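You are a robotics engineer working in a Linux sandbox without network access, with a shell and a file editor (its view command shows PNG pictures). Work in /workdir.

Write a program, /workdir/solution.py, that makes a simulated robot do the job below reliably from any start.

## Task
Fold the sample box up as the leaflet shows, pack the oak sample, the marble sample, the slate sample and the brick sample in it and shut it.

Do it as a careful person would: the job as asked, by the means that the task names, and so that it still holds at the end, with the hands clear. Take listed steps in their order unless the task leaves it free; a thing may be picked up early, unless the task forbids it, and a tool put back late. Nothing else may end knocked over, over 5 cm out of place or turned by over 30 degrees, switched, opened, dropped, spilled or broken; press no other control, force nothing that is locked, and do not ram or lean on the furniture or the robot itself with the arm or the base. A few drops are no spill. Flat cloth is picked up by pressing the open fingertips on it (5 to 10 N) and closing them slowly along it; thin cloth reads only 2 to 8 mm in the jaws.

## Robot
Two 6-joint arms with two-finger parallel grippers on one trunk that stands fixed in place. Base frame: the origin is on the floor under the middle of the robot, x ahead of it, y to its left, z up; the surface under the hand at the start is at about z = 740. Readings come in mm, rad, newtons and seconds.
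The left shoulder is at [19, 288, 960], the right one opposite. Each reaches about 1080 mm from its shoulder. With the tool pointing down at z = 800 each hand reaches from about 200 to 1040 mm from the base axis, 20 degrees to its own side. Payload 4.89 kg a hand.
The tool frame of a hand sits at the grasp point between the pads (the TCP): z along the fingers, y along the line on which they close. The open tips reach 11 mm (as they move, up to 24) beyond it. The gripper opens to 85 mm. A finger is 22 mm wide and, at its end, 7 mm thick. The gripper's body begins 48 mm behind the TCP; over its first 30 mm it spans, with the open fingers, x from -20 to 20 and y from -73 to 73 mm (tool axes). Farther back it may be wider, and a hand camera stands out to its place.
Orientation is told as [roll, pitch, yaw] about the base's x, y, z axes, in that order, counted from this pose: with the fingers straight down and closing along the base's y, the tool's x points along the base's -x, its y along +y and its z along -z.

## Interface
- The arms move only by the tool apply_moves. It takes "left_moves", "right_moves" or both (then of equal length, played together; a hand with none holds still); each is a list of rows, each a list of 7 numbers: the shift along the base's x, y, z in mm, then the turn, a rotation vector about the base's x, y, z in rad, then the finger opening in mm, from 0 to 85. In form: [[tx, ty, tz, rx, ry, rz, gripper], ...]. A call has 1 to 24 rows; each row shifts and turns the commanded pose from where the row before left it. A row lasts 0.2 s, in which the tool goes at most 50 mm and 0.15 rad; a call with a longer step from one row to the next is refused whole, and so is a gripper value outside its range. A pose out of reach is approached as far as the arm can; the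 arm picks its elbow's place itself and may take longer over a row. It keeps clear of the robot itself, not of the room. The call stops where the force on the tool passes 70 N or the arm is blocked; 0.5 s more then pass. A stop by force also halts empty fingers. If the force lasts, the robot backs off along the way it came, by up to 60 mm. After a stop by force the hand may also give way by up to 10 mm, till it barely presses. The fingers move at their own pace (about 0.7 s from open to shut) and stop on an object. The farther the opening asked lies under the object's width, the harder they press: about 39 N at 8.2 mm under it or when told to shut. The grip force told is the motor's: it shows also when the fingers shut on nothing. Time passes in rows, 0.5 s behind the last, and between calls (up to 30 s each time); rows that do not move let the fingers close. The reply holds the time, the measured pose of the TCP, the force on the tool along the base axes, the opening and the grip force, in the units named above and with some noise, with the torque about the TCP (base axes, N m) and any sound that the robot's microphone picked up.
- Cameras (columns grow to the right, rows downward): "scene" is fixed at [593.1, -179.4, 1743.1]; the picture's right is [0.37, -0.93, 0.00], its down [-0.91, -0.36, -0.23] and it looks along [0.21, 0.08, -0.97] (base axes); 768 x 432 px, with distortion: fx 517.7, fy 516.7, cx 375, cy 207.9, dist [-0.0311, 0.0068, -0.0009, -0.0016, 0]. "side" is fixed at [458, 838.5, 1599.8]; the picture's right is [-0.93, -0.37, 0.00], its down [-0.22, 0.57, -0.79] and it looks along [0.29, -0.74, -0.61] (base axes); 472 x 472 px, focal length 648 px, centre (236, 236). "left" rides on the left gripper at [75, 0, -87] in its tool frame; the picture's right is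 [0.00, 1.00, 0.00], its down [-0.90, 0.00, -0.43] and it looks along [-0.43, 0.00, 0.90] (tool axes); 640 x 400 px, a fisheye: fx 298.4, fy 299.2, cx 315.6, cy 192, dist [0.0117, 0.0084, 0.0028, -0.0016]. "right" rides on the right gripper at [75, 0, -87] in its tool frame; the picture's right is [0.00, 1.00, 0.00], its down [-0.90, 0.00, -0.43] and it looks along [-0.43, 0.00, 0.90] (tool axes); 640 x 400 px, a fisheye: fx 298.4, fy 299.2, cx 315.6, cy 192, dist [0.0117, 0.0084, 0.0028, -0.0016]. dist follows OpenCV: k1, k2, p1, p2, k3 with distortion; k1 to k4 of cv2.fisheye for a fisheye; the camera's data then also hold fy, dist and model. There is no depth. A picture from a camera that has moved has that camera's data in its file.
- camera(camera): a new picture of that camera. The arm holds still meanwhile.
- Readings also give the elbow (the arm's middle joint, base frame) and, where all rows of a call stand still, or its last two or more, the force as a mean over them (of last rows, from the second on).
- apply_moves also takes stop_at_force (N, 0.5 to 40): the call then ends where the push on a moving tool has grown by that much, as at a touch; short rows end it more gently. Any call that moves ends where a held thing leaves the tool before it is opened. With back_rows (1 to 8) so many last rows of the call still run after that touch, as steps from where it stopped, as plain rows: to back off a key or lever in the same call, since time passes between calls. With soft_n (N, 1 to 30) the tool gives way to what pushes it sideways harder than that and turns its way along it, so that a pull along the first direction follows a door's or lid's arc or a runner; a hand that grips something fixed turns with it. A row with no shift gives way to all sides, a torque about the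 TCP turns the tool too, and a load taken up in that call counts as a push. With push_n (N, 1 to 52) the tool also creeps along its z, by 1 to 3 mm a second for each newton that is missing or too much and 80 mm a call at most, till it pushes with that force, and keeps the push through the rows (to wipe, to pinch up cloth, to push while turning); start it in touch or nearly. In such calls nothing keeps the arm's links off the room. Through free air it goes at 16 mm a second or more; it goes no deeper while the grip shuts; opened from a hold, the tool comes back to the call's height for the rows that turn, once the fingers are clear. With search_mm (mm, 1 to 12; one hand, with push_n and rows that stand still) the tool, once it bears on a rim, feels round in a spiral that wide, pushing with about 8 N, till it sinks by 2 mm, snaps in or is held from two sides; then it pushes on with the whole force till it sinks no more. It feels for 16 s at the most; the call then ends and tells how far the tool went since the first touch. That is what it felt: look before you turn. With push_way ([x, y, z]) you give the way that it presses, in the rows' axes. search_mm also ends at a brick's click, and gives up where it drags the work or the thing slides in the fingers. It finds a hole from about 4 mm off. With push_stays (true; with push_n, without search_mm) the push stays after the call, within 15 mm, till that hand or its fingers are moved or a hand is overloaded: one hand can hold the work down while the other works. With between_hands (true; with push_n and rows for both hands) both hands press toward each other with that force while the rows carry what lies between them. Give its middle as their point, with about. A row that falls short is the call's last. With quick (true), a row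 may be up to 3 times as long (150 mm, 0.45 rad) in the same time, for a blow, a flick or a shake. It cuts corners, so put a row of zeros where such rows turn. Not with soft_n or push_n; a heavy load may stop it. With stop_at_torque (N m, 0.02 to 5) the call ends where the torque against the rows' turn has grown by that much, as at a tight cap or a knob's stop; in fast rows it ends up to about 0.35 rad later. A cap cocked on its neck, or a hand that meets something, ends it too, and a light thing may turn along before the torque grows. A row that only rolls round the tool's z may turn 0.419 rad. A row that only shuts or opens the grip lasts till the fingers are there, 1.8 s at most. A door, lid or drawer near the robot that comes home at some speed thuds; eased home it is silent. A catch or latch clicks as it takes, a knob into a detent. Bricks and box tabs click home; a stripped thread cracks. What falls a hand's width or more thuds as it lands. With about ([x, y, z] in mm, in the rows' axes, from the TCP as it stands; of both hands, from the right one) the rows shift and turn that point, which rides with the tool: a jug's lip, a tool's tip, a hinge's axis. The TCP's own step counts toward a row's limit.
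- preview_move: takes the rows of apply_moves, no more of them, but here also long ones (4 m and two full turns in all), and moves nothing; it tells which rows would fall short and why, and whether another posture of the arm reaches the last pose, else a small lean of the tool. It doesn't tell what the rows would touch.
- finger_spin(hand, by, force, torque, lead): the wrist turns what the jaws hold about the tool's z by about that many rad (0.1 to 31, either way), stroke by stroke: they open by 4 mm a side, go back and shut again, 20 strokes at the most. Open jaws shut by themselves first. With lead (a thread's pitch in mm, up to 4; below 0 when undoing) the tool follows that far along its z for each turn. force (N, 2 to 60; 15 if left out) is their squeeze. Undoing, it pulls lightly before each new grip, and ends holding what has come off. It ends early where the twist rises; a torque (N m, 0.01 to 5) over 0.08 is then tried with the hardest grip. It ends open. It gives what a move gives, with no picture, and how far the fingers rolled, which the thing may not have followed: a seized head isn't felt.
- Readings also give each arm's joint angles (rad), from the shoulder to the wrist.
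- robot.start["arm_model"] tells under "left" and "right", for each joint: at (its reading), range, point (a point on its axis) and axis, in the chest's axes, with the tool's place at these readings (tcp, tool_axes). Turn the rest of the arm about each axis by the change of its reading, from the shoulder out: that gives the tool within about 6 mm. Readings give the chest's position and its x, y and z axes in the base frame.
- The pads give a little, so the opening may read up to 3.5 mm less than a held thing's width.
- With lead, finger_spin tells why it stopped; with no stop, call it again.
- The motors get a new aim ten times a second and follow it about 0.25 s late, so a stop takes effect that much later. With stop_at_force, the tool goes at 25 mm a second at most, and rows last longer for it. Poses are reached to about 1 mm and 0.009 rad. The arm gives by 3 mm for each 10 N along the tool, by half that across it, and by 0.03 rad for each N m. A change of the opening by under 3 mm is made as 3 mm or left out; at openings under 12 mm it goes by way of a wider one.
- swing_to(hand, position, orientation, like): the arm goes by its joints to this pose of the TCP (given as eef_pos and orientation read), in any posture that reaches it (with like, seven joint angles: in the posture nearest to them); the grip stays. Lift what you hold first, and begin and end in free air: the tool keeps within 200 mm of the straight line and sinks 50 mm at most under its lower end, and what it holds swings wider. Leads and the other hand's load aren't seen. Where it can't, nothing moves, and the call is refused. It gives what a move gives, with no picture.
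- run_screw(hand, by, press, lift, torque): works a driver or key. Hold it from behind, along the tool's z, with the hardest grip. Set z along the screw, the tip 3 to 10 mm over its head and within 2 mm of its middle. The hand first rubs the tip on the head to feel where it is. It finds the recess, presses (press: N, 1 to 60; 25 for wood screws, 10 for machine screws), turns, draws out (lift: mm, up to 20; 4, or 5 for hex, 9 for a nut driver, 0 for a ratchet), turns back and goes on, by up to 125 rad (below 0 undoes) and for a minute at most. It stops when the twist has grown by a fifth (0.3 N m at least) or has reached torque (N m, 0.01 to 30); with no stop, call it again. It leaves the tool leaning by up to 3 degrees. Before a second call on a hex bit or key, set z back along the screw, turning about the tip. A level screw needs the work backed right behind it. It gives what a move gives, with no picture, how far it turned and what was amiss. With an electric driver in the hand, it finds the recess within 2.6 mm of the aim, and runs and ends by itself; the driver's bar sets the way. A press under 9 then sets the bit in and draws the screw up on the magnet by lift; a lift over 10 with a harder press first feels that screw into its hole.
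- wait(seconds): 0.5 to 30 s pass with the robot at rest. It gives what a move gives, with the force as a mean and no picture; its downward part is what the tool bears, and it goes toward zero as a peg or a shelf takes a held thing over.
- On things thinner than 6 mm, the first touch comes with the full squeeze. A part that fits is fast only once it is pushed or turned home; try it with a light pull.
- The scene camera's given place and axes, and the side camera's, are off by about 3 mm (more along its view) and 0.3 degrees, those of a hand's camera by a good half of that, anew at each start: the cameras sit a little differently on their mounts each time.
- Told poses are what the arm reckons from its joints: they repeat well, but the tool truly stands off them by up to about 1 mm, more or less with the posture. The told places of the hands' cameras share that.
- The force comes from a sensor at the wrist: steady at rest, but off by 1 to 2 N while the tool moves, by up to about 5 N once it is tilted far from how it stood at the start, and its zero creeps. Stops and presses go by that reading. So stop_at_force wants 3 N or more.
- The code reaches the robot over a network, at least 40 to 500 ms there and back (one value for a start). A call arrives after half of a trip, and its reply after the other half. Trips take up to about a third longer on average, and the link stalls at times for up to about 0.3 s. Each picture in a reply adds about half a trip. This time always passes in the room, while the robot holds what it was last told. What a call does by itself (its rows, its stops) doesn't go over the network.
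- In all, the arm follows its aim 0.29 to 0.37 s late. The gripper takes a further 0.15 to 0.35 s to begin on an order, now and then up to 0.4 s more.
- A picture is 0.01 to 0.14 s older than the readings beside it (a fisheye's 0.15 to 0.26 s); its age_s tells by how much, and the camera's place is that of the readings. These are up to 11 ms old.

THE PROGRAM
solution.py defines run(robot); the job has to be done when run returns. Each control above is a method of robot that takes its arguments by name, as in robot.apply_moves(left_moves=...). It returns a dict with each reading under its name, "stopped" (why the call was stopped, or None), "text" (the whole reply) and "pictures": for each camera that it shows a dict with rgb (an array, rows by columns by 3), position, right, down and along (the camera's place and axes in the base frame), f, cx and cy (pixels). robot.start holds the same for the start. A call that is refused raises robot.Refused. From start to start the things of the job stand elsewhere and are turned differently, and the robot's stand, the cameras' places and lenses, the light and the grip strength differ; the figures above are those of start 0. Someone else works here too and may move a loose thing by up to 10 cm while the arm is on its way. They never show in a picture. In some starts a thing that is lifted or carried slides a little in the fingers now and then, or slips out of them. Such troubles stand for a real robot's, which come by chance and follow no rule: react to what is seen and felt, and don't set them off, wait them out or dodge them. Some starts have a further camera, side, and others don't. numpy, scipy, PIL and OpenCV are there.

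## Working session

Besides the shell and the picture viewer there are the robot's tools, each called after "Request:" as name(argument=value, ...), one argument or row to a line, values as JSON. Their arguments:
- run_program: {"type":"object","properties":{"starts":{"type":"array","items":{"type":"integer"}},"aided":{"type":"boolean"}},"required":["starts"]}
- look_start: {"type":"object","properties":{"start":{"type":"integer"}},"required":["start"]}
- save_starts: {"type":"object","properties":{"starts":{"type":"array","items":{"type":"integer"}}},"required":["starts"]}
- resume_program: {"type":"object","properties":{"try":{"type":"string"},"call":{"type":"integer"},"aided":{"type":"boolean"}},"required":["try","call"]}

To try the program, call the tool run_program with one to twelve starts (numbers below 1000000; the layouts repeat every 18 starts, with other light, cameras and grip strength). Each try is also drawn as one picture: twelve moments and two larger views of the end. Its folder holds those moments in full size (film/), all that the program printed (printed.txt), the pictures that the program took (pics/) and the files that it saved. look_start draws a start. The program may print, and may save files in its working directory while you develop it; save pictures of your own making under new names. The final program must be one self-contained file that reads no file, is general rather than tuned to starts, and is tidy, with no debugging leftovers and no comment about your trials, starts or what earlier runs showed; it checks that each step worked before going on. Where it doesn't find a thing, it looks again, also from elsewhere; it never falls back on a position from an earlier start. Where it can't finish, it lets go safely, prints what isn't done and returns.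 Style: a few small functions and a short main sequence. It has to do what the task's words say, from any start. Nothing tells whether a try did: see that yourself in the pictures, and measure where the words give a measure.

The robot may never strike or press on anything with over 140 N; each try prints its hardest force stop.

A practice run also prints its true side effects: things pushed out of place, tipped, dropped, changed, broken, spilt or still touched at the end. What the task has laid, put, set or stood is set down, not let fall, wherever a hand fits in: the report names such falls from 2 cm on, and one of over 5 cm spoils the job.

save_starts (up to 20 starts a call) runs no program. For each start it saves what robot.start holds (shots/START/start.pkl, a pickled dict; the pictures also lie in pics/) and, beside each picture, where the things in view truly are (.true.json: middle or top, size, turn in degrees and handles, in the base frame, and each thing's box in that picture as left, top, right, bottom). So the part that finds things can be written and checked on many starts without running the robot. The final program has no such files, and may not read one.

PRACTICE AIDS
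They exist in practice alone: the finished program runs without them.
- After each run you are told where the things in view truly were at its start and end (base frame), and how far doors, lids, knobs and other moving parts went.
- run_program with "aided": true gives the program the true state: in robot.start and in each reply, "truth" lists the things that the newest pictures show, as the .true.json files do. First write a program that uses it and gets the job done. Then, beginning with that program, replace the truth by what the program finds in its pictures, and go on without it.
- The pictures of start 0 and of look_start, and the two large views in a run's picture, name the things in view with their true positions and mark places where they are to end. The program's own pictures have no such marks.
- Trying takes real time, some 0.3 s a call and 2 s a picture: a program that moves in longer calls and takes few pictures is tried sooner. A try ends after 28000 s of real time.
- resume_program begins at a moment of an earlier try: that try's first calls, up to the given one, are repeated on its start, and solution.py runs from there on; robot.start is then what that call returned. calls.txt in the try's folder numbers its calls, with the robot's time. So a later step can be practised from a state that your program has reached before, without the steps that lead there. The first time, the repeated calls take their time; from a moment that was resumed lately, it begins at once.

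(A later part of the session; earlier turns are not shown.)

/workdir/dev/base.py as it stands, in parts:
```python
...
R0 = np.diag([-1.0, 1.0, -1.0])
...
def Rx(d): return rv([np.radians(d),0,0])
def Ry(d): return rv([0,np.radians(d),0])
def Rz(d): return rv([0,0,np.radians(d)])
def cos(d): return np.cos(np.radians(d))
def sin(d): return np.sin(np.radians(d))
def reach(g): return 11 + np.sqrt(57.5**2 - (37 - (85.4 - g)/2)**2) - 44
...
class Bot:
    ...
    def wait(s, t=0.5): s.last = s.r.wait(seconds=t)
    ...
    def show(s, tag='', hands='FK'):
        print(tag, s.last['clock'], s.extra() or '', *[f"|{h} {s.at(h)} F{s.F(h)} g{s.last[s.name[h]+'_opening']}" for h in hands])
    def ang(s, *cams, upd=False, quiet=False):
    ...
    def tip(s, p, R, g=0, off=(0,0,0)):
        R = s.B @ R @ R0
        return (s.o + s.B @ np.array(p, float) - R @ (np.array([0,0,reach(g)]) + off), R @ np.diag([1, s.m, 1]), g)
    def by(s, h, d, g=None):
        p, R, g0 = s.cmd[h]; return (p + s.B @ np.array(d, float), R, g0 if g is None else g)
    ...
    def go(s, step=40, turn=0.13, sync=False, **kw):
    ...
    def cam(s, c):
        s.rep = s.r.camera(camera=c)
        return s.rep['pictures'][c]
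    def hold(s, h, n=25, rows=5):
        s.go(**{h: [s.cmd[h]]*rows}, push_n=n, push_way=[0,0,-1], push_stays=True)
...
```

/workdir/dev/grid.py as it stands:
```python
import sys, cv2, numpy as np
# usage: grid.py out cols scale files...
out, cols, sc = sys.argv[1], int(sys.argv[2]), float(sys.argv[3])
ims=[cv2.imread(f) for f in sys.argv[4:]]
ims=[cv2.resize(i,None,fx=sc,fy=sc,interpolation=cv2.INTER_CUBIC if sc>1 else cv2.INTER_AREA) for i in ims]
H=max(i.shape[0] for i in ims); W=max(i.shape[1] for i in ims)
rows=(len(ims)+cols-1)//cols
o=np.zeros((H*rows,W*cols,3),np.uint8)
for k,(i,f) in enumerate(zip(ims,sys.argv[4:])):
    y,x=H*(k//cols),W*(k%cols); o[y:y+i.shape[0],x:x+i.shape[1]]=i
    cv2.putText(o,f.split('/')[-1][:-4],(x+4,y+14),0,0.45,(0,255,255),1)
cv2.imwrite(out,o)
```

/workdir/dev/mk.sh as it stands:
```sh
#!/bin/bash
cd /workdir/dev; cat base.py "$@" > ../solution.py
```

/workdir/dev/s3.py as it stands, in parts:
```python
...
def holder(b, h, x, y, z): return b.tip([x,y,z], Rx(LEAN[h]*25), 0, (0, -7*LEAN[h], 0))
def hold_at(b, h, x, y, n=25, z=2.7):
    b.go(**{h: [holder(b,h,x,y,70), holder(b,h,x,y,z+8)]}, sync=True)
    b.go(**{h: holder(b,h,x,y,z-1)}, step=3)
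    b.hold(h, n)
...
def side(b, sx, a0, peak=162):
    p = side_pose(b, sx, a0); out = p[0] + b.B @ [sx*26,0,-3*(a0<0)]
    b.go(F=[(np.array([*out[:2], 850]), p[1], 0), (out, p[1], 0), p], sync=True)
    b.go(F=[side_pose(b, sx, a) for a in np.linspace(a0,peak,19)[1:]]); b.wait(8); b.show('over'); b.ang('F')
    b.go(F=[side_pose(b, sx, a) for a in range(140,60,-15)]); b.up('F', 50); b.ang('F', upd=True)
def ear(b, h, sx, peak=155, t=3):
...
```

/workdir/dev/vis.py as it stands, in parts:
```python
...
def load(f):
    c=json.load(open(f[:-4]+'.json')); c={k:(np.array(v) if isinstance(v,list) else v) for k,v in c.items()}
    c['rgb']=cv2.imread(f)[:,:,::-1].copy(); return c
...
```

Request:
resume_program(
  try="020_start0",
  call=91,
  aided=true,
)

```text
start 0: the program ran to its end; ended at 182 s after 13 calls; force stops 0; side effects: sample box is still touched; picture: runs/021_start0/film.png
truly, at the start (base frame, mm): sample box middle [753.0, -121.0, 741.0], turned -12.0 degrees; oak sample middle [950.0, -18.0, 753.0], turned -87.0 degrees; sample box inside top [753.0, -119.0, 743.0], turned -12.0 degrees; marble sample middle [950.0, -97.0, 753.0], turned -94.0 degrees; slate sample middle [949.0, -176.0, 753.0], turned -92.0 degrees; brick sample middle [948.0, -255.0, 753.0], turned -85.0 degrees; sample box left lid wing middle [705.0, 115.0, 741.0], turned to 0.0 degrees (shut 90.0, open 0.0); sample box left back ear middle [673.0, 9.0, 741.0], turned to 0.0 degrees (shut 90.0, open 0.0); sample box lid middle [799.0, 92.0, 741.0], turned to 0.0 degrees (shut 90.0, open 0.0); sample box left side middle [649.0, -99.0, 741.0], turned to 0.0 degrees (shut 90.0, open 0.0); sample box back wall middle [776.0, -12.0, 741.0],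 turned to -0.0 degrees (shut 90.0, open 0.0); sample box lid flap middle [820.0, 191.0, 741.0], turned to 0.0 degrees (shut 90.0, open 0.0); sample box inner wall middle [720.0, -274.0, 741.0], turned to 0.0 degrees (shut 90.0, open 0.0); sample box wall top middle [725.0, -252.0, 741.0], turned to 0.0 degrees (shut 90.0, open 0.0); sample box front wall middle [730.0, -230.0, 741.0], turned to -0.0 degrees (shut 90.0, open 0.0); sample box left front ear middle [626.0, -208.0, 741.0], turned to 0.0 degrees (shut 90.0, open 0.0)
truly, at the end (base frame, mm): sample box middle [653.0, -82.0, 741.0], turned 0.0 degrees; oak sample middle [950.0, -18.0, 753.0], turned -87.0 degrees; sample box inside top [653.0, -80.0, 743.0], turned 0.0 degrees; marble sample middle [950.0, -97.0, 753.0], turned -94.0 degrees; slate sample middle [949.0, -176.0, 753.0], turned -92.0 degrees; brick sample middle [948.0, -255.0, 753.0], turned -85.0 degrees; sample box back wall middle [654.0, 30.0, 741.0], turned to 0.0 degrees (shut 90.0, open 0.0); sample box wall top middle [652.0, -170.0, 781.0], turned to 90.0 degrees (shut 90.0, open 0.0); sample box right side middle [740.0, -82.0, 761.0], turned to 89.1 degrees (shut 90.0, open 0.0); sample box inner wall middle [652.0, -166.0, 761.0], turned to 88.9 degrees (shut 90.0, open 0.0); sample box right front ear middle [715.0, -170.0, 761.0], turned to 89.5 degrees (shut 90.0, open 0.0); sample box front wall middle [652.0, -173.0, 761.0], turned to 89.2 degrees (shut 90.0, open 0.0); sample box right back ear middle [745.0, 28.0, 761.0], turned to -12.5 degrees (shut 90.0, open 0.0); sample box left side middle [566.0, -81.0, 761.0], turned to 89.1 degrees (shut 90.0, open 0.0); sample box left back ear middle [560.0, 28.0, 761.0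], turned to -19.0 degrees (shut 90.0, open 0.0); sample box left front ear middle [590.0, -170.0, 761.0], turned to 89.5 degrees (shut 90.0, open 0.0)
truly, parts that move: sample box left lid wing turns from 90 (shut) to 0 (open) degrees: 0 at the start, 0 to 0 on the way, 0 at the end; sample box left back ear turns from 90 (shut) to 0 (open) degrees: 0 at the start, -19.1 to 0 on the way, -19 at the end; sample box lid turns from 90 (shut) to 0 (open) degrees: 0 at the start, 0 to 0 on the way, -0 at the end; sample box left side turns from 90 (shut) to 0 (open) degrees: 0 at the start, 0 to 89.1 on the way, 89.1 at the end; sample box back wall turns from 90 (shut) to 0 (open) degrees: -0 at the start, -0 to -0 on the way, 0 at the end; sample box lid flap turns from 90 (shut) to 0 (open) degrees: 0 at the start, 0 to 0 on the way, 0 at the end; sample box inner wall turns from 90 (shut) to 0 (open) degrees: 0 at the start, 0 to 109.3 on the way, 88.9 at the end; sample box wall top turns from 90 (shut) to 0 (open) degrees: 0 at the start, 0 to 90 on the way, 90 at the end
    [653.0, -81.0, 741.0] 0.0 0 fwall 90, inner wall 107, Lbear -19, Lfear 90, Lside 88, Rbear -12, Rside 88, wall top 72
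    [653.0, -81.0, 741.0] 0.0 0 fwall 90, inner wall 107, Lbear -19, Lfear 90, Lside 88, Rbear -12, Rside 88, wall top 72
   !! ['heard: click, click']
10 171.2 ['heard: click, click'] |F [ -0.3 -87.7  42. ] F[-3.9 -1.8  9.5] g0.0
    [653.0, -82.0, 741.0] 0.0 0 fwall 90, inner wall 98, Lbear -19, Lfear 90, Lside 88, Rbear -12, Rside 88, wall top 81
25 173.6  |F [ -0.2 -87.6  41.5] F[-5.9  0.2 24.2] g0.0
    [653.0, -82.0, 741.0] 0.0 0 fwall 90, inner wall 95, Lbear -19, Lfear 90, Lside 89, Rbear -12, Rside 88, wall top 84
40 176.0  |F [  0.3 -86.9  40.8] F[-10.9  -1.5  39.7] g0.0
    [653.0, -82.0, 741.0] 0.0 0 fwall 91, inner wall 89, Lbear -19, Lfear 90, Lside 89, Rbear -12, Rside 89, wall top 90
clock: 176.0
left_eef_pos: [662.4, -27.7, 764.9]
left_orientation: [-0.448, -0.012, -0.013]
left_ft_force: [3.3, 0.1, 29.9]
left_mean force: [3.35, -0.3, 29.08]
left_still pressing with: 30
left_torque: [-0.1, 0.16, 0.03]
left_opening: 0.0
left_finger_force: 31.4
left_joint angles: [0.323, 0.82, 0.0, 1.559, 2.536, 1.148, 0.34]
left_elbow: [353.0, 315.2, 1250.0]
right_eef_pos: [653.3, -167.9, 805.0]
right_orientation: [0.002, 0.0, 0.002]
right_ft_force: [-10.9, -1.5, 39.7]
right_mean force: [-10.09, -0.5, 37.2]
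right_torque: [-0.04, 0.27, 0.03]
right_opening: 0.0
right_finger_force: 29.1
right_joint angles: [0.19, 0.604, 0.0, 1.705, 2.309, 1.569, 0.19]
right_elbow: [296.1, -366.9, 1310.2]
right joints allow a turn about the tool's z of: [2.793, -3.142]
chest position: [-1.4, 0.2, 960.1]
chest axes: [[1.0, 0.0, 0.0017], [0.0, 1.0, -0.0003], [-0.0017, 0.0003, 1.0]]
    [653.0, -82.0, 741.0] 0.0 0 fwall 89, inner wall 89, Lbear -19, Lfear 90, Lside 89, Rbear -12, Rside 89, wall top 90
    [653.0, -82.0, 741.0] 0.0 0 fwall 89, inner wall 89, Lbear -19, Lfear 90, Lside 89, Rbear -12, Rfear 90, Rside 89, wall top 90
```

```bash
cd /workdir; cat >> dev/s3.py <<'EOF'
def back_wall(b):
    R = Ry(-55)
    def P(a, r=105, x=-97):
        return b.tip([x, 91.5 + r*cos(a) + 14*sin(a), r*sin(a) - 12*max(0, cos(a))], R, 0, (-11*max(0,cos(a)),0,0))
    b.go(K=[b.tip([-150,196,80], R), b.tip([-150,196,-22], R), P(0)], sync=True); b.show('under', 'K')
    for A in (30, 60, 96):
        b.go(K=[P(a) for a in np.linspace(A-30, A, 6)[1:]]); b.show(A, 'K'); b.ang('K')
    b.wait(8)
    b.go(K=[P(a) for a in (80,65,50,40)] + [P(40, x=-150)]); b.ang('K', 'scene', upd=True)
EOF
cat > dev/e9.py <<'EOF'
def run(robot):
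    b = Bot(robot); b.ang('F', upd=True)
    b.go(K=[b.by('K',[0,0,70]), holder(b,'K',0,130,90)], sync=True)
    hold_at(b, 'F', 5, -40, 30)
    ear(b, 'K', 1); ear(b, 'K', -1); back_wall(b)
EOF
dev/mk.sh s3.py e9.py; tail -4 runs/021_start0/calls.txt
```

```text
101 177.4 s apply_moves
102 177.6 s camera
103 181.2 s apply_moves
104 181.4 s camera
```

Request:
resume_program(
  try="021_start0",
  call=101,
  aided=true,
)

```text
start 0: the program ran to its end; ended at 234 s after 26 calls; force stops 0; side effects: sample box roll is still touched; picture: runs/022_start0/film.png
truly, at the start (base frame, mm): sample box middle [753.0, -121.0, 741.0], turned -12.0 degrees; oak sample middle [950.0, -18.0, 753.0], turned -87.0 degrees; sample box inside top [753.0, -119.0, 743.0], turned -12.0 degrees; marble sample middle [950.0, -97.0, 753.0], turned -94.0 degrees; slate sample middle [949.0, -176.0, 753.0], turned -92.0 degrees; brick sample middle [948.0, -255.0, 753.0], turned -85.0 degrees; sample box left lid wing middle [705.0, 115.0, 741.0], turned to 0.0 degrees (shut 90.0, open 0.0); sample box left back ear middle [673.0, 9.0, 741.0], turned to 0.0 degrees (shut 90.0, open 0.0); sample box lid middle [799.0, 92.0, 741.0], turned to 0.0 degrees (shut 90.0, open 0.0); sample box left side middle [649.0, -99.0, 741.0], turned to 0.0 degrees (shut 90.0, open 0.0); sample box back wall middle [776.0, -12.0, 741.0], turned to -0.0 degrees (shut 90.0, open 0.0); sample box lid flap middle [820.0, 191.0, 741.0], turned to 0.0 degrees (shut 90.0, open 0.0); sample box inner wall middle [720.0, -274.0, 741.0], turned to 0.0 degrees (shut 90.0, open 0.0); sample box wall top middle [725.0, -252.0, 741.0], turned to 0.0 degrees (shut 90.0, open 0.0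); sample box front wall middle [730.0, -230.0, 741.0], turned to -0.0 degrees (shut 90.0, open 0.0); sample box left front ear middle [626.0, -208.0, 741.0], turned to 0.0 degrees (shut 90.0, open 0.0)
truly, at the end (base frame, mm): sample box middle [654.0, -82.0, 742.0], turned 0.0 degrees; oak sample middle [950.0, -18.0, 753.0], turned -87.0 degrees; sample box inside top [654.0, -81.0, 744.0], turned 0.0 degrees; marble sample middle [950.0, -97.0, 753.0], turned -94.0 degrees; slate sample middle [949.0, -176.0, 753.0], turned -92.0 degrees; brick sample middle [948.0, -255.0, 753.0], turned -85.0 degrees; sample box inner wall middle [654.0, -167.0, 761.0], turned to 83.8 degrees (shut 90.0, open 0.0); sample box wall top middle [654.0, -171.0, 780.0], turned to 95.1 degrees (shut 90.0, open 0.0); sample box front wall middle [654.0, -174.0, 761.0], turned to 89.2 degrees (shut 90.0, open 0.0); sample box left lid wing middle [558.0, 107.0, 826.0], turned to 1.5 degrees (shut 90.0, open 0.0); sample box left front ear middle [591.0, -171.0, 761.0], turned to 89.5 degrees (shut 90.0, open 0.0); sample box right side middle [740.0, -83.0, 762.0], turned to 89.7 degrees (shut 90.0, open 0.0); sample box left side middle [567.0, -82.0, 762.0], turned to 89.7 degrees (shut 90.0, open 0.0); sample box right back ear middle [719.0, 6.0, 762.0], turned to 88.9 degrees (shut 90.0, open 0.0); sample box left back ear middle [590.0, 7.0, 762.0], turned to 88.3 degrees (shut 90.0, open 0.0); sample box back wall middle [654.0, 24.0, 756.0], turned to 40.2 degrees (shut 90.0, open 0.0)
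truly, parts that move: sample box left lid wing turns from 90 (shut) to 0 (open) degrees: 0 at the start, 0 to 3.6 on the way, 1.5 at the end; sample box left back ear turns from 90 (shut) to 0 (open) degrees: 0 at the start, -19 to 154 on the way, 88.3 at the end; sample box lid turns from 90 (shut) to 0 (open) degrees: 0 at the start, -0.2 to 9.2 on the way, -0.2 at the end; sample box left side turns from 90 (shut) to 0 (open) degrees: 0 at the start, 0 to 89.7 on the way, 89.7 at the end; sample box back wall turns from 90 (shut) to 0 (open) degrees: -0 at the start, -0.1 to 88.5 on the way, 40.2 at the end; sample box lid flap turns from 90 (shut) to 0 (open) degrees: 0 at the start, 0 to 0 on the way, 0 at the end; sample box inner wall turns from 90 (shut) to 0 (open) degrees: 0 at the start, 0 to 106.9 on the way, 83.8 at the end; sample box wall top turns from 90 (shut) to 0 (open) degrees: 0 at the start, 0 to 95.1 on the way, 95.1 at the end
    [653.0, -82.0, 741.0] 0.0 0 fwall 89, inner wall 89, Lbear -19, Lfear 90, Lside 89, Rbear -12, Rside 89, wall top 90
    [653.0, -81.0, 742.0] 0.0 0 fwall 89, inner wall 84, Lfear 90, Lside 90, Rbear 89, Rfear 90, Rside 90, wall top 95
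    [653.0, -81.0, 742.0] 0.0 0 fwall 89, inner wall 84, Lbear 88, Lside 90, Rbear 89, Rside 90, wall top 95
under 215.8  |K [-102.4  195.7  -22.1] F[-4.7 -0.7 -0.9] g0.0
30 217.7  |K [-103.   189.7   34.1] F[-4.5  0.1 -2.5] g0.0
    [653.0, -82.0, 748.0] 0.0 4 bwall 14, fwall 89, inner wall 84, Lbear 88, Lwing 3, Lside 90, lid 8, Rbear 89, Rside 90, wall top 95
60 219.9  |K [-100.6  156.3   80.7] F[-5.4  0.6 -2.8] g0.0
    [654.0, -82.0, 748.0] -1.0 4 bwall 48, fwall 89, inner wall 84, Lbear 88, Lwing 4, Lside 90, lid 9, Rbear 89, Rside 90, wall top 95
96 222.1  |K [-98.1  94.3 104.2] F[-4.2  0.4 -1.4] g0.0
    [654.0, -82.0, 746.0] -1.0 3 bwall 88, fwall 89, inner wall 84, Lbear 89, Lwing 3, Lside 90, lid 8, Rbear 89, Rside 90, wall top 95
    [654.0, -82.0, 742.0] 0.0 0 bwall 40, fwall 89, inner wall 84, Lbear 88, Lwing 2, Lside 90, Rbear 89, Rside 90, wall top 95
```

```bash
cd /workdir; cat >> dev/s3.py <<'EOF'
def hold_front(b, y=-40, n=30):
    P = lambda z: b.tip([5, y, z], Rx(25) @ Rz(90), 0, (11,0,0))
    b.go(F=[P(70), P(10)], sync=True); b.go(F=P(2), step=3); b.hold('F', n)
def on_lid(A, L, x, s, n=0):
    """a point s along the lid and n off its inner face, with the back wall at A and the lid at L to it"""
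    return np.array([x, 91.5 + 39.1*cos(A) + s*cos(A+L) - n*sin(A+L), 1.35 + 39.1*sin(A) + s*sin(A+L) + n*cos(A+L)])
def lid_angles(b):
    return b.T['back wall']['now'], b.T['lid']['now']
def wing(b, sx, peak=115, t=5):
    A, L = lid_angles(b); tilt = 20
    def P(a, g, back=0):
        R = Rx(A+L-90) @ Rz(-sx*a)
        p = on_lid(A, L, sx*82.3, 136) + R @ [sx*20,0,0]
        R = R @ Ry(sx*tilt)
        return b.tip(p + R @ [0,0,back], R, g)
    b.go(K=[P(0,36,110), P(0,36,50), P(0,36)], sync=True)
    b.go(K=[P(0,0)]*5); b.show('pinch', 'K'); b.ang('K')
    b.go(K=[P(a,0) for a in np.linspace(0,peak,18)[1:]]); b.wait(t); b.show('twist', 'K'); b.ang('K')
    b.go(K=[P(a,0) for a in np.linspace(peak,68,8)[1:]]); b.go(K=[P(68,24)]*3 + [P(68,24,90)]); b.ang('K', 'scene', upd=True)
EOF
cat > dev/e9.py <<'EOF'
def run(robot):
    b = Bot(robot); b.ang('F', upd=True)
    b.go(K=[b.by('K',[0,0,70]), holder(b,'K',0,130,90)], sync=True)
    hold_front(b)
    ear(b, 'K', 1); ear(b, 'K', -1); back_wall(b)
    b.go(K=b.tip([-160,260,200], Ry(-30)))
    wing(b, -1); wing(b, 1)
EOF
dev/mk.sh s3.py e9.py
```

```text
(no output)
```

Request:
resume_program(
  try="021_start0",
  call=101,
  aided=true,
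)

```text
start 0: the program ran to its end; ended at 281 s after 47 calls; force stops 0; side effects: sample box is still touched; picture: runs/023_start0/film.png
truly, at the start (base frame, mm): sample box middle [753.0, -121.0, 741.0], turned -12.0 degrees; oak sample middle [950.0, -18.0, 753.0], turned -87.0 degrees; sample box inside top [753.0, -119.0, 743.0], turned -12.0 degrees; marble sample middle [950.0, -97.0, 753.0], turned -94.0 degrees; slate sample middle [949.0, -176.0, 753.0], turned -92.0 degrees; brick sample middle [948.0, -255.0, 753.0], turned -85.0 degrees; sample box left lid wing middle [705.0, 115.0, 741.0], turned to 0.0 degrees (shut 90.0, open 0.0); sample box left back ear middle [673.0, 9.0, 741.0], turned to 0.0 degrees (shut 90.0, open 0.0); sample box lid middle [799.0, 92.0, 741.0], turned to 0.0 degrees (shut 90.0, open 0.0); sample box left side middle [649.0, -99.0, 741.0], turned to 0.0 degrees (shut 90.0, open 0.0); sample box back wall middle [776.0, -12.0, 741.0], turned to -0.0 degrees (shut 90.0, open 0.0); sample box lid flap middle [820.0, 191.0, 741.0], turned to 0.0 degrees (shut 90.0, open 0.0); sample box inner wall middle [720.0, -274.0, 741.0], turned to 0.0 degrees (shut 90.0, open 0.0); sample box wall top middle [725.0, -252.0, 741.0], turned to 0.0 degrees (shut 90.0, open 0.0); sample box front wall middle [730.0, -230.0, 741.0], turned to -0.0 degrees (shut 90.0, open 0.0); sample box left front ear middle [626.0, -208.0, 741.0], turned to 0.0 degrees (shut 90.0, open 0.0)
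truly, at the end (base frame, mm): sample box middle [654.0, -81.0, 741.0], turned 0.0 degrees; oak sample middle [950.0, -18.0, 753.0], turned -87.0 degrees; sample box inside top [654.0, -79.0, 743.0], turned 0.0 degrees; marble sample middle [950.0, -97.0, 753.0], turned -94.0 degrees; slate sample middle [949.0, -176.0, 753.0], turned -92.0 degrees; brick sample middle [948.0, -255.0, 753.0], turned -85.0 degrees; sample box inner wall middle [654.0, -166.0, 761.0], turned to 89.0 degrees (shut 90.0, open 0.0); sample box wall top middle [654.0, -169.0, 781.0], turned to 90.0 degrees (shut 90.0, open 0.0); sample box front wall middle [654.0, -173.0, 761.0], turned to 89.2 degrees (shut 90.0, open 0.0); sample box right side middle [741.0, -81.0, 761.0], turned to 89.0 degrees (shut 90.0, open 0.0); sample box left side middle [567.0, -81.0, 761.0], turned to 89.0 degrees (shut 90.0, open 0.0); sample box lid flap middle [654.0, 186.0, 886.0], turned to 0.0 degrees (shut 90.0, open 0.0); sample box right back ear middle [719.0, 8.0, 761.0], turned to 87.1 degrees (shut 90.0, open 0.0); sample box left back ear middle [590.0, 8.0, 761.0], turned to 88.3 degrees (shut 90.0, open 0.0); sample box back wall middle [654.0, 26.0, 754.0], turned to 39.6 degrees (shut 90.0, open 0.0); sample box right lid wing middle [742.0, 101.0, 834.0], turned to 66.3 degrees (shut 90.0, open 0.0)
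truly, parts that move: sample box left lid wing turns from 90 (shut) to 0 (open) degrees: 0 at the start, 0 to 114.4 on the way, 66.2 at the end; sample box left back ear turns from 90 (shut) to 0 (open) degrees: 0 at the start, -19 to 153.9 on the way, 88.3 at the end; sample box lid turns from 90 (shut) to 0 (open) degrees: 0 at the start, -0.4 to 9.2 on the way, 0.5 at the end; sample box left side turns from 90 (shut) to 0 (open) degrees: 0 at the start, 0 to 89.1 on the way, 89 at the end; sample box back wall turns from 90 (shut) to 0 (open) degrees: -0 at the start, -0 to 90.6 on the way, 39.6 at the end; sample box lid flap turns from 90 (shut) to 0 (open) degrees: 0 at the start, 0 to 0 on the way, 0 at the end; sample box inner wall turns from 90 (shut) to 0 (open) degrees: 0 at the start, 0 to 89 on the way, 89 at the end; sample box wall top turns from 90 (shut) to 0 (open) degrees: 0 at the start, 0 to 90 on the way, 90 at the end
    [653.0, -82.0, 741.0] 0.0 0 fwall 89, inner wall 89, Lbear -19, Lfear 90, Lside 89, Rbear -12, Rside 89, wall top 90
    [653.0, -81.0, 741.0] 0.0 0 fwall 89, inner wall 89, Lfear 90, Lside 89, Rbear 87, Rfear 90, Rside 89, wall top 90
    [653.0, -81.0, 741.0] 0.0 0 fwall 89, inner wall 89, Lbear 88, Lside 89, Rbear 87, Rside 89, wall top 90
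under 218.6  |K [-103.   196.   -20.5] F[-4.3 -0.7 -1.4] g0.0
30 220.4  |K [-103.2  189.4   34.2] F[-4.8 -0.8 -3.3] g0.0
    [653.0, -81.0, 741.0] 0.0 0 bwall 24, fwall 89, inner wall 89, Lbear 88, Lwing 3, Lside 89, lid 9, Rbear 87, Rside 89, wall top 90
60 222.6  |K [-100.6  155.5   81. ] F[-4.4  0.9 -2.7] g0.0
    [653.0, -81.0, 741.0] 0.0 0 bwall 57, fwall 89, inner wall 89, Lbear 88, Lwing 3, Lside 89, lid 9, Rbear 87, Rside 89, wall top 90
96 224.8  |K [-97.6  94.4 104.8] F[-4.1  1.5 -1.3] g0.0
    [653.0, -81.0, 741.0] 0.0 0 bwall 91, fwall 89, inner wall 89, Lbear 90, Lwing 3, Lside 89, lid 9, Rbear 90, Rside 89, wall top 90
    [654.0, -81.0, 741.0] 0.0 0 bwall 41, fwall 89, inner wall 89, Lbear 88, Lwing 2, Lside 89, Rbear 87, Rside 89, wall top 90
pinch 243.3  |K [-102.4  222.7  115.7] F[-0.6 -1.2 -1. ] g2.7
    [654.0, -81.0, 741.0] 0.0 0 fwall 89, inner wall 89, Lbear 88, Lside 89, Rbear 87, Rside 89, wall top 90
twist 253.8  |K [-73.7 210.1 129.6] F[ 2.1 -2.3 -3.5] g3.3
    [653.0, -81.0, 741.0] 0.0 0 fwall 89, inner wall 89, Lfear 90, Lwing 114, Lside 89, Rfear 90, Rside 89, wall top 90
    [654.0, -81.0, 741.0] 0.0 0 bwall 40, fwall 89, inner wall 89, Lbear 88, Lwing 66, Lside 89, Rbear 87, Rside 89, wall top 90
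pinch 265.2  |K [103.1 225.8 113.5] F[ 1.2 -0.6 -2.9] g2.7
    [654.0, -81.0, 741.0] 0.0 0 fwall 89, inner wall 89, Lbear 88, Lside 89, Rbear 87, Rside 89, wall top 90
twist 275.6  |K [ 74.1 213.9 128.1] F[ 1.7 -0.2  0. ] g3.3
    [654.0, -81.0, 741.0] 0.0 0 fwall 89, inner wall 89, Lbear 88, Lside 89, Rbear 87, Rwing 115, Rside 89, wall top 90
    [654.0, -81.0, 741.0] 0.0 0 bwall 40, fwall 89, inner wall 89, Lbear 88, Lside 89, Rbear 87, Rwing 66, Rside 89, wall top 90
```

```bash
cd /workdir; python -c "
import json,glob
for i in range(18):
    T={}
    for f in glob.glob(f'shots/{i}/pics/*.true.json'):
        for t in json.load(open(f))['things']: T[t['name']]=t
    print(i, T['sample box']['centre'][:2], T['sample box']['yaw'], [(*[int(v) for v in T[n+' sample']['centre'][:2]], int(T[n+' sample']['yaw'])) for n in ('oak','marble','slate','brick') if n+' sample' in T], [n for n in T if 'sample' not in n], 'side' if glob.glob(f'shots/{i}/pics/*side.png') else '')
print(T['oak sample'])
"; tail -3 runs/023_start0/calls.txt
```

```text
0 [753.0, -121.0] -12.0 [(950, -18, -87), (950, -97, -94), (949, -176, -92), (948, -255, -85)] [] side
1 [745.0, 73.0] 24.0 [(954, 191, -87), (954, 112, -94), (955, 33, -92), (955, -46, -85)] [] side
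2 [731.0, -86.0] 1.0 [(958, 83, -87), (958, 4, -94), (958, -75, -92), (958, -154, -85)] [] side
3 [732.0, 85.0] 16.0 [(954, 172, -88), (953, 93, -95), (951, 14, -93), (949, -65, -86)] [] side
4 [767.0, -77.0] 6.0 [(958, 84, -87), (958, 5, -94), (958, -74, -92), (958, -153, -85)] [] side
5 [747.0, 24.0] 18.0 [(949, 164, -87), (949, 85, -94), (949, 6, -92), (949, -73, -85)] [] side
6 [766.0, -4.0] 6.0 [(1008, 133, -87), (1008, 54, -94), (1008, -25, -92), (1008, -104, -85)] [] side
7 [755.0, -22.0] 15.0 [(958, 83, -87), (958, 4, -94), (958, -75, -92), (958, -154, -85)] [] side
8 [757.0, -14.0] 20.0 [(948, 86, -85), (950, 7, -92), (953, -72, -90), (955, -151, -83)] [] side
9 [784.0, -67.0] 24.0 [(1008, 133, -87), (1008, 54, -94), (1008, -25, -92), (1008, -104, -85)] [] side
10 [779.0, -64.0] -1.0 [(958, 133, -87), (958, 54, -94), (958, -25, -92), (958, -104, -85)] [] side
11 [795.0, -60.0] 19.0 [(989, -160, 92), (990, -81, 85), (990, -2, 87), (991, 77, 94)] [] side
12 [776.0, -39.0] 16.0 [(1008, 134, -87), (1008, 55, -94), (1008, -24, -92), (1008, -103, -85)] [] side
13 [796.0, -89.0] 15.0 [(1008, 34, -87), (1008, -45, -94), (1008, -124, -92), (1008, -203, -85)] [] side
14 [736.0, -139.0] -175.0 [(958, 83, -87), (958, 4, -94), (958, -75, -92), (958, -154, -85)] [] side
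15 [729.0, -145.0] -12.0 [(954, 41, -88), (953, -38, -95), (952, -117, -93), (951, -196, -86)] [] side
16 [764.0, -157.0] -5.0 [(958, -16, -87), (958, -95, -94), (958, -174, -92), (958, -253, -85)] [] side
17 [738.0, -109.0] 11.0 [(958, -16, -87), (958, -95, -94), (958, -174, -92), (958, -253, -85)] [] side
{'name': 'oak sample', 'centre': [958.0, -16.0, 753.0], 'size': [48.0, 48.0, 16.0], 'yaw': -87.0, 'tilt': 0, 'foot_top_z': [745.0, 761.0], 'box': [246, 326, 276, 348]}
146 280.6 s apply_moves
147 280.9 s camera
148 281.2 s camera
```

```bash
cd /workdir; cat >> dev/s3.py <<'EOF'
def flap(b, peak=112, t=5):
    A, L = lid_angles(b)
    def P(a, g, back=0):
        R = Rx(A+L-90+a)
        return b.tip(on_lid(A, L, 0, 172.8) + R @ [0,0,13+back], R, g)
    b.go(K=[P(0,36,90), P(0,36,40), P(0,36)], sync=True)
    b.go(K=[P(0,0)]*5); b.show('pinch', 'K')
    b.go(K=[P(a,0) for a in np.linspace(0,peak,18)[1:]]); b.wait(t); b.show('twist', 'K'); b.ang('K', 'scene')
    b.go(K=[P(a,0) for a in np.linspace(peak,66,8)[1:]]); b.go(K=[P(66,24)]*3 + [P(66,24,70)]); b.ang('K', 'scene', upd=True)
def world(b, p, R, g):
    R = R @ R0
    return (np.array(p, float) - R @ [0,0,reach(g)], R, g)
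def pack(b, xy, yaw, spot):
    side = 1 if xy[1] > 0 else -1; h = 'K' if side*b.m > 0 else 'F'
    lean = np.clip(np.degrees(np.arcsin(np.clip((xy[0] - 60 - np.sqrt(880**2 - (420 - abs(xy[1]))**2))/260, 0, 1))), 10, 38)
    R = Rz(yaw) @ Ry(-lean); z = 747.5 + 11*sin(lean); back = R @ [0,0,1]
    p = np.array([*xy, z])
    b.go(**{h: [world(b, p + [-70,0,130], R, 60), world(b, p + 60*back, R, 60)]}, sync=True); b.cam(b.name[h])
    grip = world(b, p, R, 48)
    b.go(**{h: [(*grip[:2], 60)]}, step=20); b.go(**{h: [(*grip[:2], 40)]*4}); b.show(f'grip lean {lean:.0f}', h)
    Rb = b.B @ np.diag([1,b.m,1]) @ Ry(-lean); q = b.o + b.B @ [*spot, z - 742.3]
    put = world(b, q, Rb, 48)
    b.go(**{h: [(grip[0] + [-10,0,40], grip[1], 40), (grip[0] + [-50,0,90], grip[1], 40), (put[0] + [0,0,90], put[1], 40), (put[0] + [0,0,8], put[1], 40)]}, step=25); b.wait(); b.show('above', h)
    b.go(**{h: (put[0] + [0,0,-3], put[1], 40)}, step=3, stop_at_force=4); b.show('down', h)
    b.go(**{h: [b.by(h, [0,0,0], 54)]*3 + [b.by(h, [-10,0,100], 54)]}, sync=True)
    b.go(**{h: world(b, [560, side*300, 980], Ry(-10), 54)})
EOF
cat > dev/e9.py <<'EOF'
def run(robot):
    b = Bot(robot); b.ang('K', 'scene', upd=True); b.T['lid'] = {'now': 0.5}
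    flap(b)
    b.go(K=world(b, [560,300,1050], Ry(-10), 54), F=[b.by('F',[0,0,100]), world(b, [560,-300,980], Ry(-10), 54)], sync=True)
    b.ang(upd=True)
    for n, spot in (('brick',(28,-31)), ('slate',(28,35)), ('marble',(-28,-31)), ('oak',(-28,35))):
        t = b.T[n + ' sample']; pack(b, t['centre'][:2], (t['yaw'] + 45) % 90 - 45, spot)
    b.ang(upd=True)
EOF
dev/mk.sh s3.py e9.py
```

```text
(no output)
```

Request:
resume_program(
  try="023_start0",
  call=146,
  aided=true,
)

```text
start 0: the program ran to its end; ended at 391 s after 51 calls; force stops 0; side effects: none; picture: runs/024_start0/film.png
truly, at the start (base frame, mm): sample box middle [753.0, -121.0, 741.0], turned -12.0 degrees; oak sample middle [950.0, -18.0, 753.0], turned -87.0 degrees; sample box inside top [753.0, -119.0, 743.0], turned -12.0 degrees; marble sample middle [950.0, -97.0, 753.0], turned -94.0 degrees; slate sample middle [949.0, -176.0, 753.0], turned -92.0 degrees; brick sample middle [948.0, -255.0, 753.0], turned -85.0 degrees; sample box left lid wing middle [705.0, 115.0, 741.0], turned to 0.0 degrees (shut 90.0, open 0.0); sample box left back ear middle [673.0, 9.0, 741.0], turned to 0.0 degrees (shut 90.0, open 0.0); sample box lid middle [799.0, 92.0, 741.0], turned to 0.0 degrees (shut 90.0, open 0.0); sample box left side middle [649.0, -99.0, 741.0], turned to 0.0 degrees (shut 90.0, open 0.0); sample box back wall middle [776.0, -12.0, 741.0], turned to -0.0 degrees (shut 90.0, open 0.0); sample box lid flap middle [820.0, 191.0, 741.0], turned to 0.0 degrees (shut 90.0, open 0.0); sample box inner wall middle [720.0, -274.0, 741.0], turned to 0.0 degrees (shut 90.0, open 0.0); sample box wall top middle [725.0, -252.0, 741.0], turned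 to 0.0 degrees (shut 90.0, open 0.0); sample box front wall middle [730.0, -230.0, 741.0], turned to -0.0 degrees (shut 90.0, open 0.0); sample box left front ear middle [626.0, -208.0, 741.0], turned to 0.0 degrees (shut 90.0, open 0.0)
truly, at the end (base frame, mm): sample box middle [653.0, -81.0, 741.0], turned 0.0 degrees; oak sample middle [626.0, -47.0, 751.0], turned -90.0 degrees; sample box inside top [653.0, -79.0, 743.0], turned 0.0 degrees; marble sample middle [625.0, -113.0, 751.0], turned -90.0 degrees; slate sample middle [682.0, -46.0, 751.0], turned -90.0 degrees; brick sample middle [682.0, -112.0, 751.0], turned -90.0 degrees; sample box lid flap middle [654.0, 170.0, 892.0], turned to 64.8 degrees (shut 90.0, open 0.0); sample box wall top middle [653.0, -170.0, 781.0], turned to 90.0 degrees (shut 90.0, open 0.0); sample box left front ear middle [590.0, -169.0, 761.0], turned to 89.5 degrees (shut 90.0, open 0.0); sample box front wall middle [653.0, -173.0, 761.0], turned to 89.2 degrees (shut 90.0, open 0.0); sample box inner wall middle [653.0, -166.0, 761.0], turned to 89.0 degrees (shut 90.0, open 0.0); sample box left lid wing middle [566.0, 101.0, 834.0], turned to 66.2 degrees (shut 90.0, open 0.0); sample box right front ear middle [716.0, -170.0, 761.0], turned to 89.5 degrees (shut 90.0, open 0.0); sample box left side middle [567.0, -81.0, 761.0], turned to 89.0 degrees (shut 90.0, open 0.0); sample box lid middle [654.0, 107.0, 822.0], turned to -0.2 degrees (shut 90.0, open 0.0); sample box right lid wing middle [742.0, 100.0, 834.0], turned to 66.3 degrees (shut 90.0, open 0.0)
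truly, parts that move: sample box left lid wing turns from 90 (shut) to 0 (open) degrees: 0 at the start, 0 to 114.4 on the way, 66.2 at the end; sample box left back ear turns from 90 (shut) to 0 (open) degrees: 0 at the start, -19 to 153.9 on the way, 88.3 at the end; sample box lid turns from 90 (shut) to 0 (open) degrees: 0 at the start, -0.4 to 9.2 on the way, -0.2 at the end; sample box left side turns from 90 (shut) to 0 (open) degrees: 0 at the start, 0 to 89.1 on the way, 89 at the end; sample box back wall turns from 90 (shut) to 0 (open) degrees: -0 at the start, -0 to 90.6 on the way, 39.9 at the end; sample box lid flap turns from 90 (shut) to 0 (open) degrees: 0 at the start, 0 to 111.6 on the way, 64.8 at the end; sample box inner wall turns from 90 (shut) to 0 (open) degrees: 0 at the start, 0 to 89 on the way, 89 at the end; sample box wall top turns from 90 (shut) to 0 (open) degrees: 0 at the start, 0 to 90 on the way, 90 at the end
    [654.0, -81.0, 741.0] 0.0 0 bwall 40, fwall 89, inner wall 89, Lbear 88, Lfear 90, Lside 89, Rbear 87, Rside 89, wall top 90
pinch 286.9  |K [ -0.3 263.9 145.4] F[ 1.5 -0.6 -1.9] g2.7
twist 296.9  |K [  0.1 243.  143.9] F[-2.7  6.1  0.2] g2.7
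    [654.0, -81.0, 741.0] 0.0 0 fwall 89, inner wall 89, Lfear 90, Lwing 66, Lside 89, lid 1, lid flap 112, Rwing 66, Rside 89, wall top 90
    [654.0, -81.0, 741.0] 0.0 0 fwall 89, inner wall 89, Lbear 88, Lfear 90, Lside 89, lid flap 65, Rbear 87, Rfear 90, Rside 89, wall top 90
    [653.0, -81.0, 741.0] 0.0 0 fwall 89, inner wall 89, Lfear 90, Lwing 66, Lside 89, lid flap 65, Rfear 90, Rwing 66, wall top 90
grip lean 10 316.3  |F [ 294.5 -173.     8.2] F[0.9 0.6 0.5] g48.0
above 322.4  |F [ 28.4 -30.8  14.1] F[0.8 0.3 0.1] g48.0
down 324.2  |F [ 28.5 -31.    6.6] F[0.7 0.4 1.2] g48.0
grip lean 10 336.4  |F [295.6 -94.7   8.1] F[0.9 0.  0.4] g48.0
above 342.8  |F [28.6 34.9 14.1] F[ 0.8  0.5 -0.4] g48.0
down 344.6  |F [28.6 35.1  6.4] F[0.7 0.6 0.7] g48.0
grip lean 16 357.1  |F [297.  -17.    9.2] F[1.2 0.2 0.1] g48.0
above 363.4  |F [-27.4 -32.3  15. ] F[ 1.1  0.4 -0.4] g48.0
down 365.2  |F [-27.  -32.1   7.1] F[1.  0.7 0.6] g48.0
grip lean 24 377.3  |F [297.   62.8  10.9] F[0.8 0.4 0.3] g48.0
above 383.6  |F [-27.2  34.5  16.3] F[1.3 0.7 0.8] g48.0
down 385.5  |F [-26.9  34.7   8.8] F[1.3 1.  1.1] g48.0
    [653.0, -81.0, 741.0] 0.0 0 fwall 89, inner wall 89, Lfear 90, Lwing 66, Lside 89, lid flap 65, Rfear 90, Rwing 66, wall top 90
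```

```bash
cd /workdir; tail -2 runs/024_start0/calls.txt; ls runs/024_start0/pics/*.png | tr '\n' ' '; python dev/grid.py v/a.png 2 1 $(ls runs/024_start0/pics/*right.png | sed -n '1p;2p;4p') $(ls runs/024_start0/pics/*scene.png | tail -1)
```

```text
196 390.4 s apply_moves
197 390.7 s camera
runs/024_start0/pics/188_left.png runs/024_start0/pics/189_scene.png runs/024_start0/pics/195_left.png runs/024_start0/pics/196_scene.png runs/024_start0/pics/199_left.png runs/024_start0/pics/200_scene.png runs/024_start0/pics/202_scene.png runs/024_start0/pics/204_right.png runs/024_start0/pics/214_right.png runs/024_start0/pics/224_right.png runs/024_start0/pics/234_right.png runs/024_start0/pics/243_scene.png 
```

View /workdir/v/a.png

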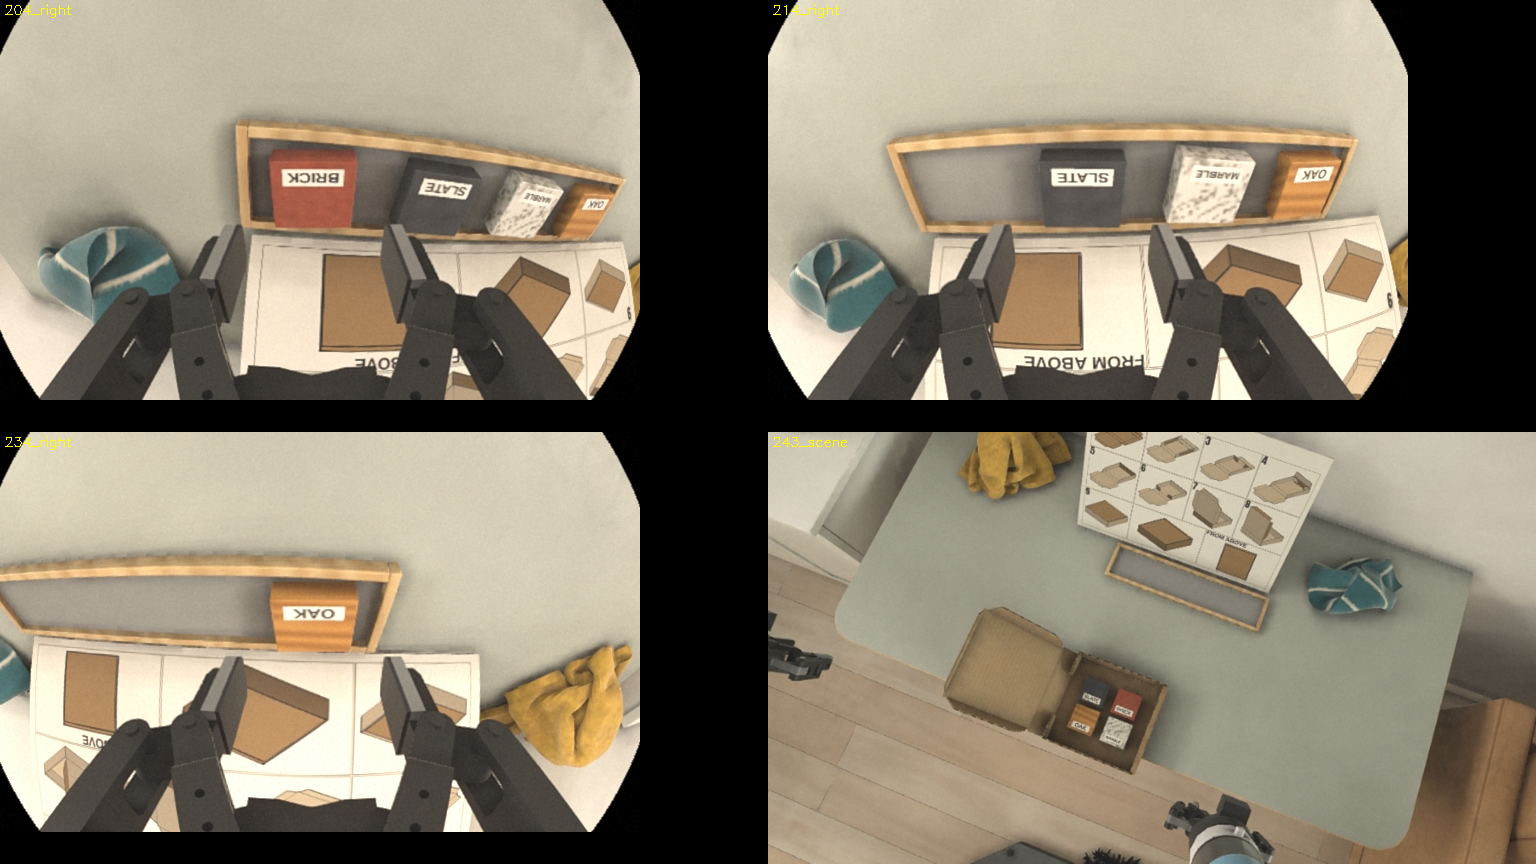

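```bash
cd /workdir; cat >> dev/s3.py <<'EOF'
def tuck_wings(b, A0=40, end=72):
    def P(h, A, L, x, up=0):
        sx = 1 if h == 'K' else -1
        R = Rx(-25) @ Ry(15) if h == 'K' else Ry(-25)
        return b.tip(on_lid(A, L, sx*x, 125, 20) + [0,0,up], R, 0, (sx*11,0,0))
    b.go(**{h: [P(h,A0,0,115,100), P(h,A0,0,115)] for h in 'FK'}, sync=True)
    b.go(**{h: P(h,A0,0,79.5) for h in 'FK'}, step=6); b.show('in'); b.ang()
    for way in ([(a, (a-A0)/6) for a in np.linspace(A0,89,9)[1:]], [(89, l) for l in np.linspace(8,38,6)[1:]], [(89, l) for l in np.linspace(38,end,7)[1:]]):
        b.go(**{h: [P(h,A,L,79.5) for A, L in way] for h in 'FK'}); b.show('lid'); b.ang()
    b.go(**{h: [P(h,89,end,95), P(h,89,end,115), P(h,89,end,125,100)] for h in 'FK'}, step=10); b.wait(3); b.ang('scene', 'F', 'K', upd=True)
EOF
cat > dev/e9.py <<'EOF'
def run(robot):
    b = Bot(robot); b.ang(upd=True)
    tuck_wings(b)
EOF
dev/mk.sh s3.py e9.py
```

```text
(no output)
```

Request:
resume_program(
  try="024_start0",
  call=196,
  aided=true,
)

```text
start 0: the program ran to its end; ended at 413 s after 15 calls; force stops 0; side effects: none; picture: runs/025_start0/film.png
truly, at the start (base frame, mm): sample box middle [753.0, -121.0, 741.0], turned -12.0 degrees; oak sample middle [950.0, -18.0, 753.0], turned -87.0 degrees; sample box inside top [753.0, -119.0, 743.0], turned -12.0 degrees; marble sample middle [950.0, -97.0, 753.0], turned -94.0 degrees; slate sample middle [949.0, -176.0, 753.0], turned -92.0 degrees; brick sample middle [948.0, -255.0, 753.0], turned -85.0 degrees; sample box left lid wing middle [705.0, 115.0, 741.0], turned to 0.0 degrees (shut 90.0, open 0.0); sample box left back ear middle [673.0, 9.0, 741.0], turned to 0.0 degrees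 (shut 90.0, open 0.0); sample box lid middle [799.0, 92.0, 741.0], turned to 0.0 degrees (shut 90.0, open 0.0); sample box left side middle [649.0, -99.0, 741.0], turned to 0.0 degrees (shut 90.0, open 0.0); sample box back wall middle [776.0, -12.0, 741.0], turned to -0.0 degrees (shut 90.0, open 0.0); sample box lid flap middle [820.0, 191.0, 741.0], turned to 0.0 degrees (shut 90.0, open 0.0); sample box inner wall middle [720.0, -274.0, 741.0], turned to 0.0 degrees (shut 90.0, open 0.0); sample box wall top middle [725.0, -252.0, 741.0], turned to 0.0 degrees (shut 90.0, open 0.0); sample box front wall middle [730.0, -230.0, 741.0], turned to -0.0 degrees (shut 90.0, open 0.0); sample box left front ear middle [626.0, -208.0, 741.0], turned to 0.0 degrees (shut 90.0, open 0.0)
truly, at the end (base frame, mm): sample box middle [653.0, -82.0, 741.0], turned 0.0 degrees; oak sample middle [625.0, -47.0, 751.0], turned -90.0 degrees; marble sample middle [625.0, -113.0, 751.0], turned -90.0 degrees; brick sample middle [682.0, -112.0, 751.0], turned -90.0 degrees; sample box right lid wing middle [736.0, -77.0, 806.0], turned to 86.2 degrees (shut 90.0, open 0.0); sample box left lid wing middle [570.0, -77.0, 806.0], turned to 86.2 degrees (shut 90.0, open 0.0); sample box lid flap middle [653.0, -158.0, 846.0], turned to 64.8 degrees (shut 90.0, open 0.0); sample box right side middle [740.0, -82.0, 761.0], turned to 89.0 degrees (shut 90.0, open 0.0); sample box left side middle [566.0, -81.0, 761.0], turned to 89.0 degrees (shut 90.0, open 0.0); sample box lid middle [653.0, -68.0, 818.0], turned to 63.6 degrees (shut 90.0, open 0.0); sample box wall top middle [653.0, -170.0, 781.0], turned to 90.0 degrees (shut 90.0, open 0.0); sample box right back ear middle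 [718.0, 7.0, 761.0], turned to 90.0 degrees (shut 90.0, open 0.0); sample box inner wall middle [653.0, -166.0, 761.0], turned to 89.0 degrees (shut 90.0, open 0.0); sample box front wall middle [653.0, -173.0, 761.0], turned to 89.2 degrees (shut 90.0, open 0.0); sample tray middle [949.0, -136.0, 745.0], turned -90.0 degrees; sample box back wall middle [653.0, 10.0, 761.0], turned to 90.6 degrees (shut 90.0, open 0.0)
truly, parts that move: sample box left lid wing turns from 90 (shut) to 0 (open) degrees: 0 at the start, 0 to 97 on the way, 86.2 at the end; sample box left back ear turns from 90 (shut) to 0 (open) degrees: 0 at the start, 0 to 90.1 on the way, 90.1 at the end; sample box lid turns from 90 (shut) to 0 (open) degrees: 0 at the start, -0.4 to 64 on the way, 63.6 at the end; sample box left side turns from 90 (shut) to 0 (open) degrees: 0 at the start, 0 to 89 on the way, 89 at the end; sample box back wall turns from 90 (shut) to 0 (open) degrees: -0 at the start, -0 to 90.7 on the way, 90.6 at the end; sample box lid flap turns from 90 (shut) to 0 (open) degrees: 0 at the start, 0 to 111.6 on the way, 64.8 at the end; sample box inner wall turns from 90 (shut) to 0 (open) degrees: 0 at the start, 0 to 89 on the way, 89 at the end; sample box wall top turns from 90 (shut) to 0 (open) degrees: 0 at the start, 0 to 90 on the way, 90 at the end
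    [653.0, -81.0, 741.0] 0.0 0 fwall 89, inner wall 89, Lbear 88, Lwing 66, Lside 89, lid flap 65, Rwing 66, Rside 89, wall top 90
in 396.3  |F [-90.5 204.7 117.7] F[-3.   0.4  1.3] g0.0 |K [ 91.4 203.3 119.7] F[ 6.7  0.8 -2. ] g0.0
    [653.0, -81.0, 742.0] 0.0 0 bwall 39, Lbear 88, Lwing 96, Lside 89, lid flap 65, Rbear 87, Rwing 97, Rside 89, wall top 90
lid 399.1  |F [-90.   57.5 157.5] F[-2.2  0.6  0.3] g0.0 |K [ 91.   55.8 160.2] F[ 4.9  1.3 -0.3] g0.0
    [653.0, -81.0, 741.0] 0.0 0 bwall 87, Lbear 89, Lwing 97, Lside 89, lid 7, lid flap 65, Rbear 89, Rwing 97, Rside 89, wall top 90
lid 401.3  |F [-90.4   1.6 123.6] F[-0.8  1.5  1.1] g0.0 |K [ 90.7   0.4 126.5] F[ 4.6  1.3 -1.7] g0.0
    [653.0, -81.0, 741.0] 0.0 0 bwall 91, fwall 89, inner wall 89, Lwing 96, Lside 89, lid 31, lid flap 65, Rbear 90, Rwing 96, Rside 89, wall top 90
lid 403.7  |F [-89.9 -32.1  58. ] F[-1.3  0.4  1.3] g0.0 |K [ 90.9 -33.6  60.6] F[ 4.5  0.  -0.7] g0.0
    [653.0, -82.0, 741.0] 0.0 0 bwall 91, fwall 89, inner wall 89, Lwing 96, Lside 89, lid 64, lid flap 65, Rbear 90, Rwing 96, Rside 89, wall top 90
    [653.0, -82.0, 741.0] 0.0 0 bwall 91, fwall 89, inner wall 89, Lwing 86, Lside 89, lid 64, lid flap 65, Rbear 90, Rwing 86, Rside 89, wall top 90
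```

```bash
cd /workdir; cat >> dev/s3.py <<'EOF'
def tuck_flap(b):
    RK = Rx(3) @ Rz(-90); RF = Rx(15) @ Rz(90)
    K = lambda y, z: b.tip([0,y,z], RK, 0, (-11,0,0))
    F = lambda y, z: b.tip([0,y,z], RF, 0, (-11,0,0))
    b.go(K=[K(115,130), K(115,24), K(94,24)], F=[F(-120,170), F(-110,98), F(-100,98)], sync=True); b.show('ready')
    b.go(F=[F(-85,94), F(-72,88), F(-68,80)], step=4); b.show('in'); b.ang()
    b.go(F=[F(-71,66), F(-73.5,56)], step=4); b.show('down'); b.ang()
    b.go(F=[F(-73.5,48)], step=3); b.show('down'); b.ang()
    b.go(F=[F(-95,50), F(-100,95)], step=8); b.ang()
    b.go(F=[F(-55,90), F(-55,70)]); b.go(F=F(-55,48), step=3); b.show('top'); b.ang()
    b.go(F=[b.cmd['F']]*6, push_n=15, push_way=[0,0,-1]); b.show('pressed'); b.ang()
    b.go(F=b.by('F',[0,-30,120]), K=b.by('K',[0,40,120])); b.wait(20); b.ang('scene','F','K')
EOF
cat > dev/e9.py <<'EOF'
def run(robot):
    b = Bot(robot); b.ang(upd=True)
    tuck_flap(b)
EOF
dev/mk.sh s3.py e9.py; tail -4 runs/025_start0/calls.txt
```

```text
208 411.6 s wait
209 411.9 s camera
210 412.2 s camera
211 412.6 s camera
```

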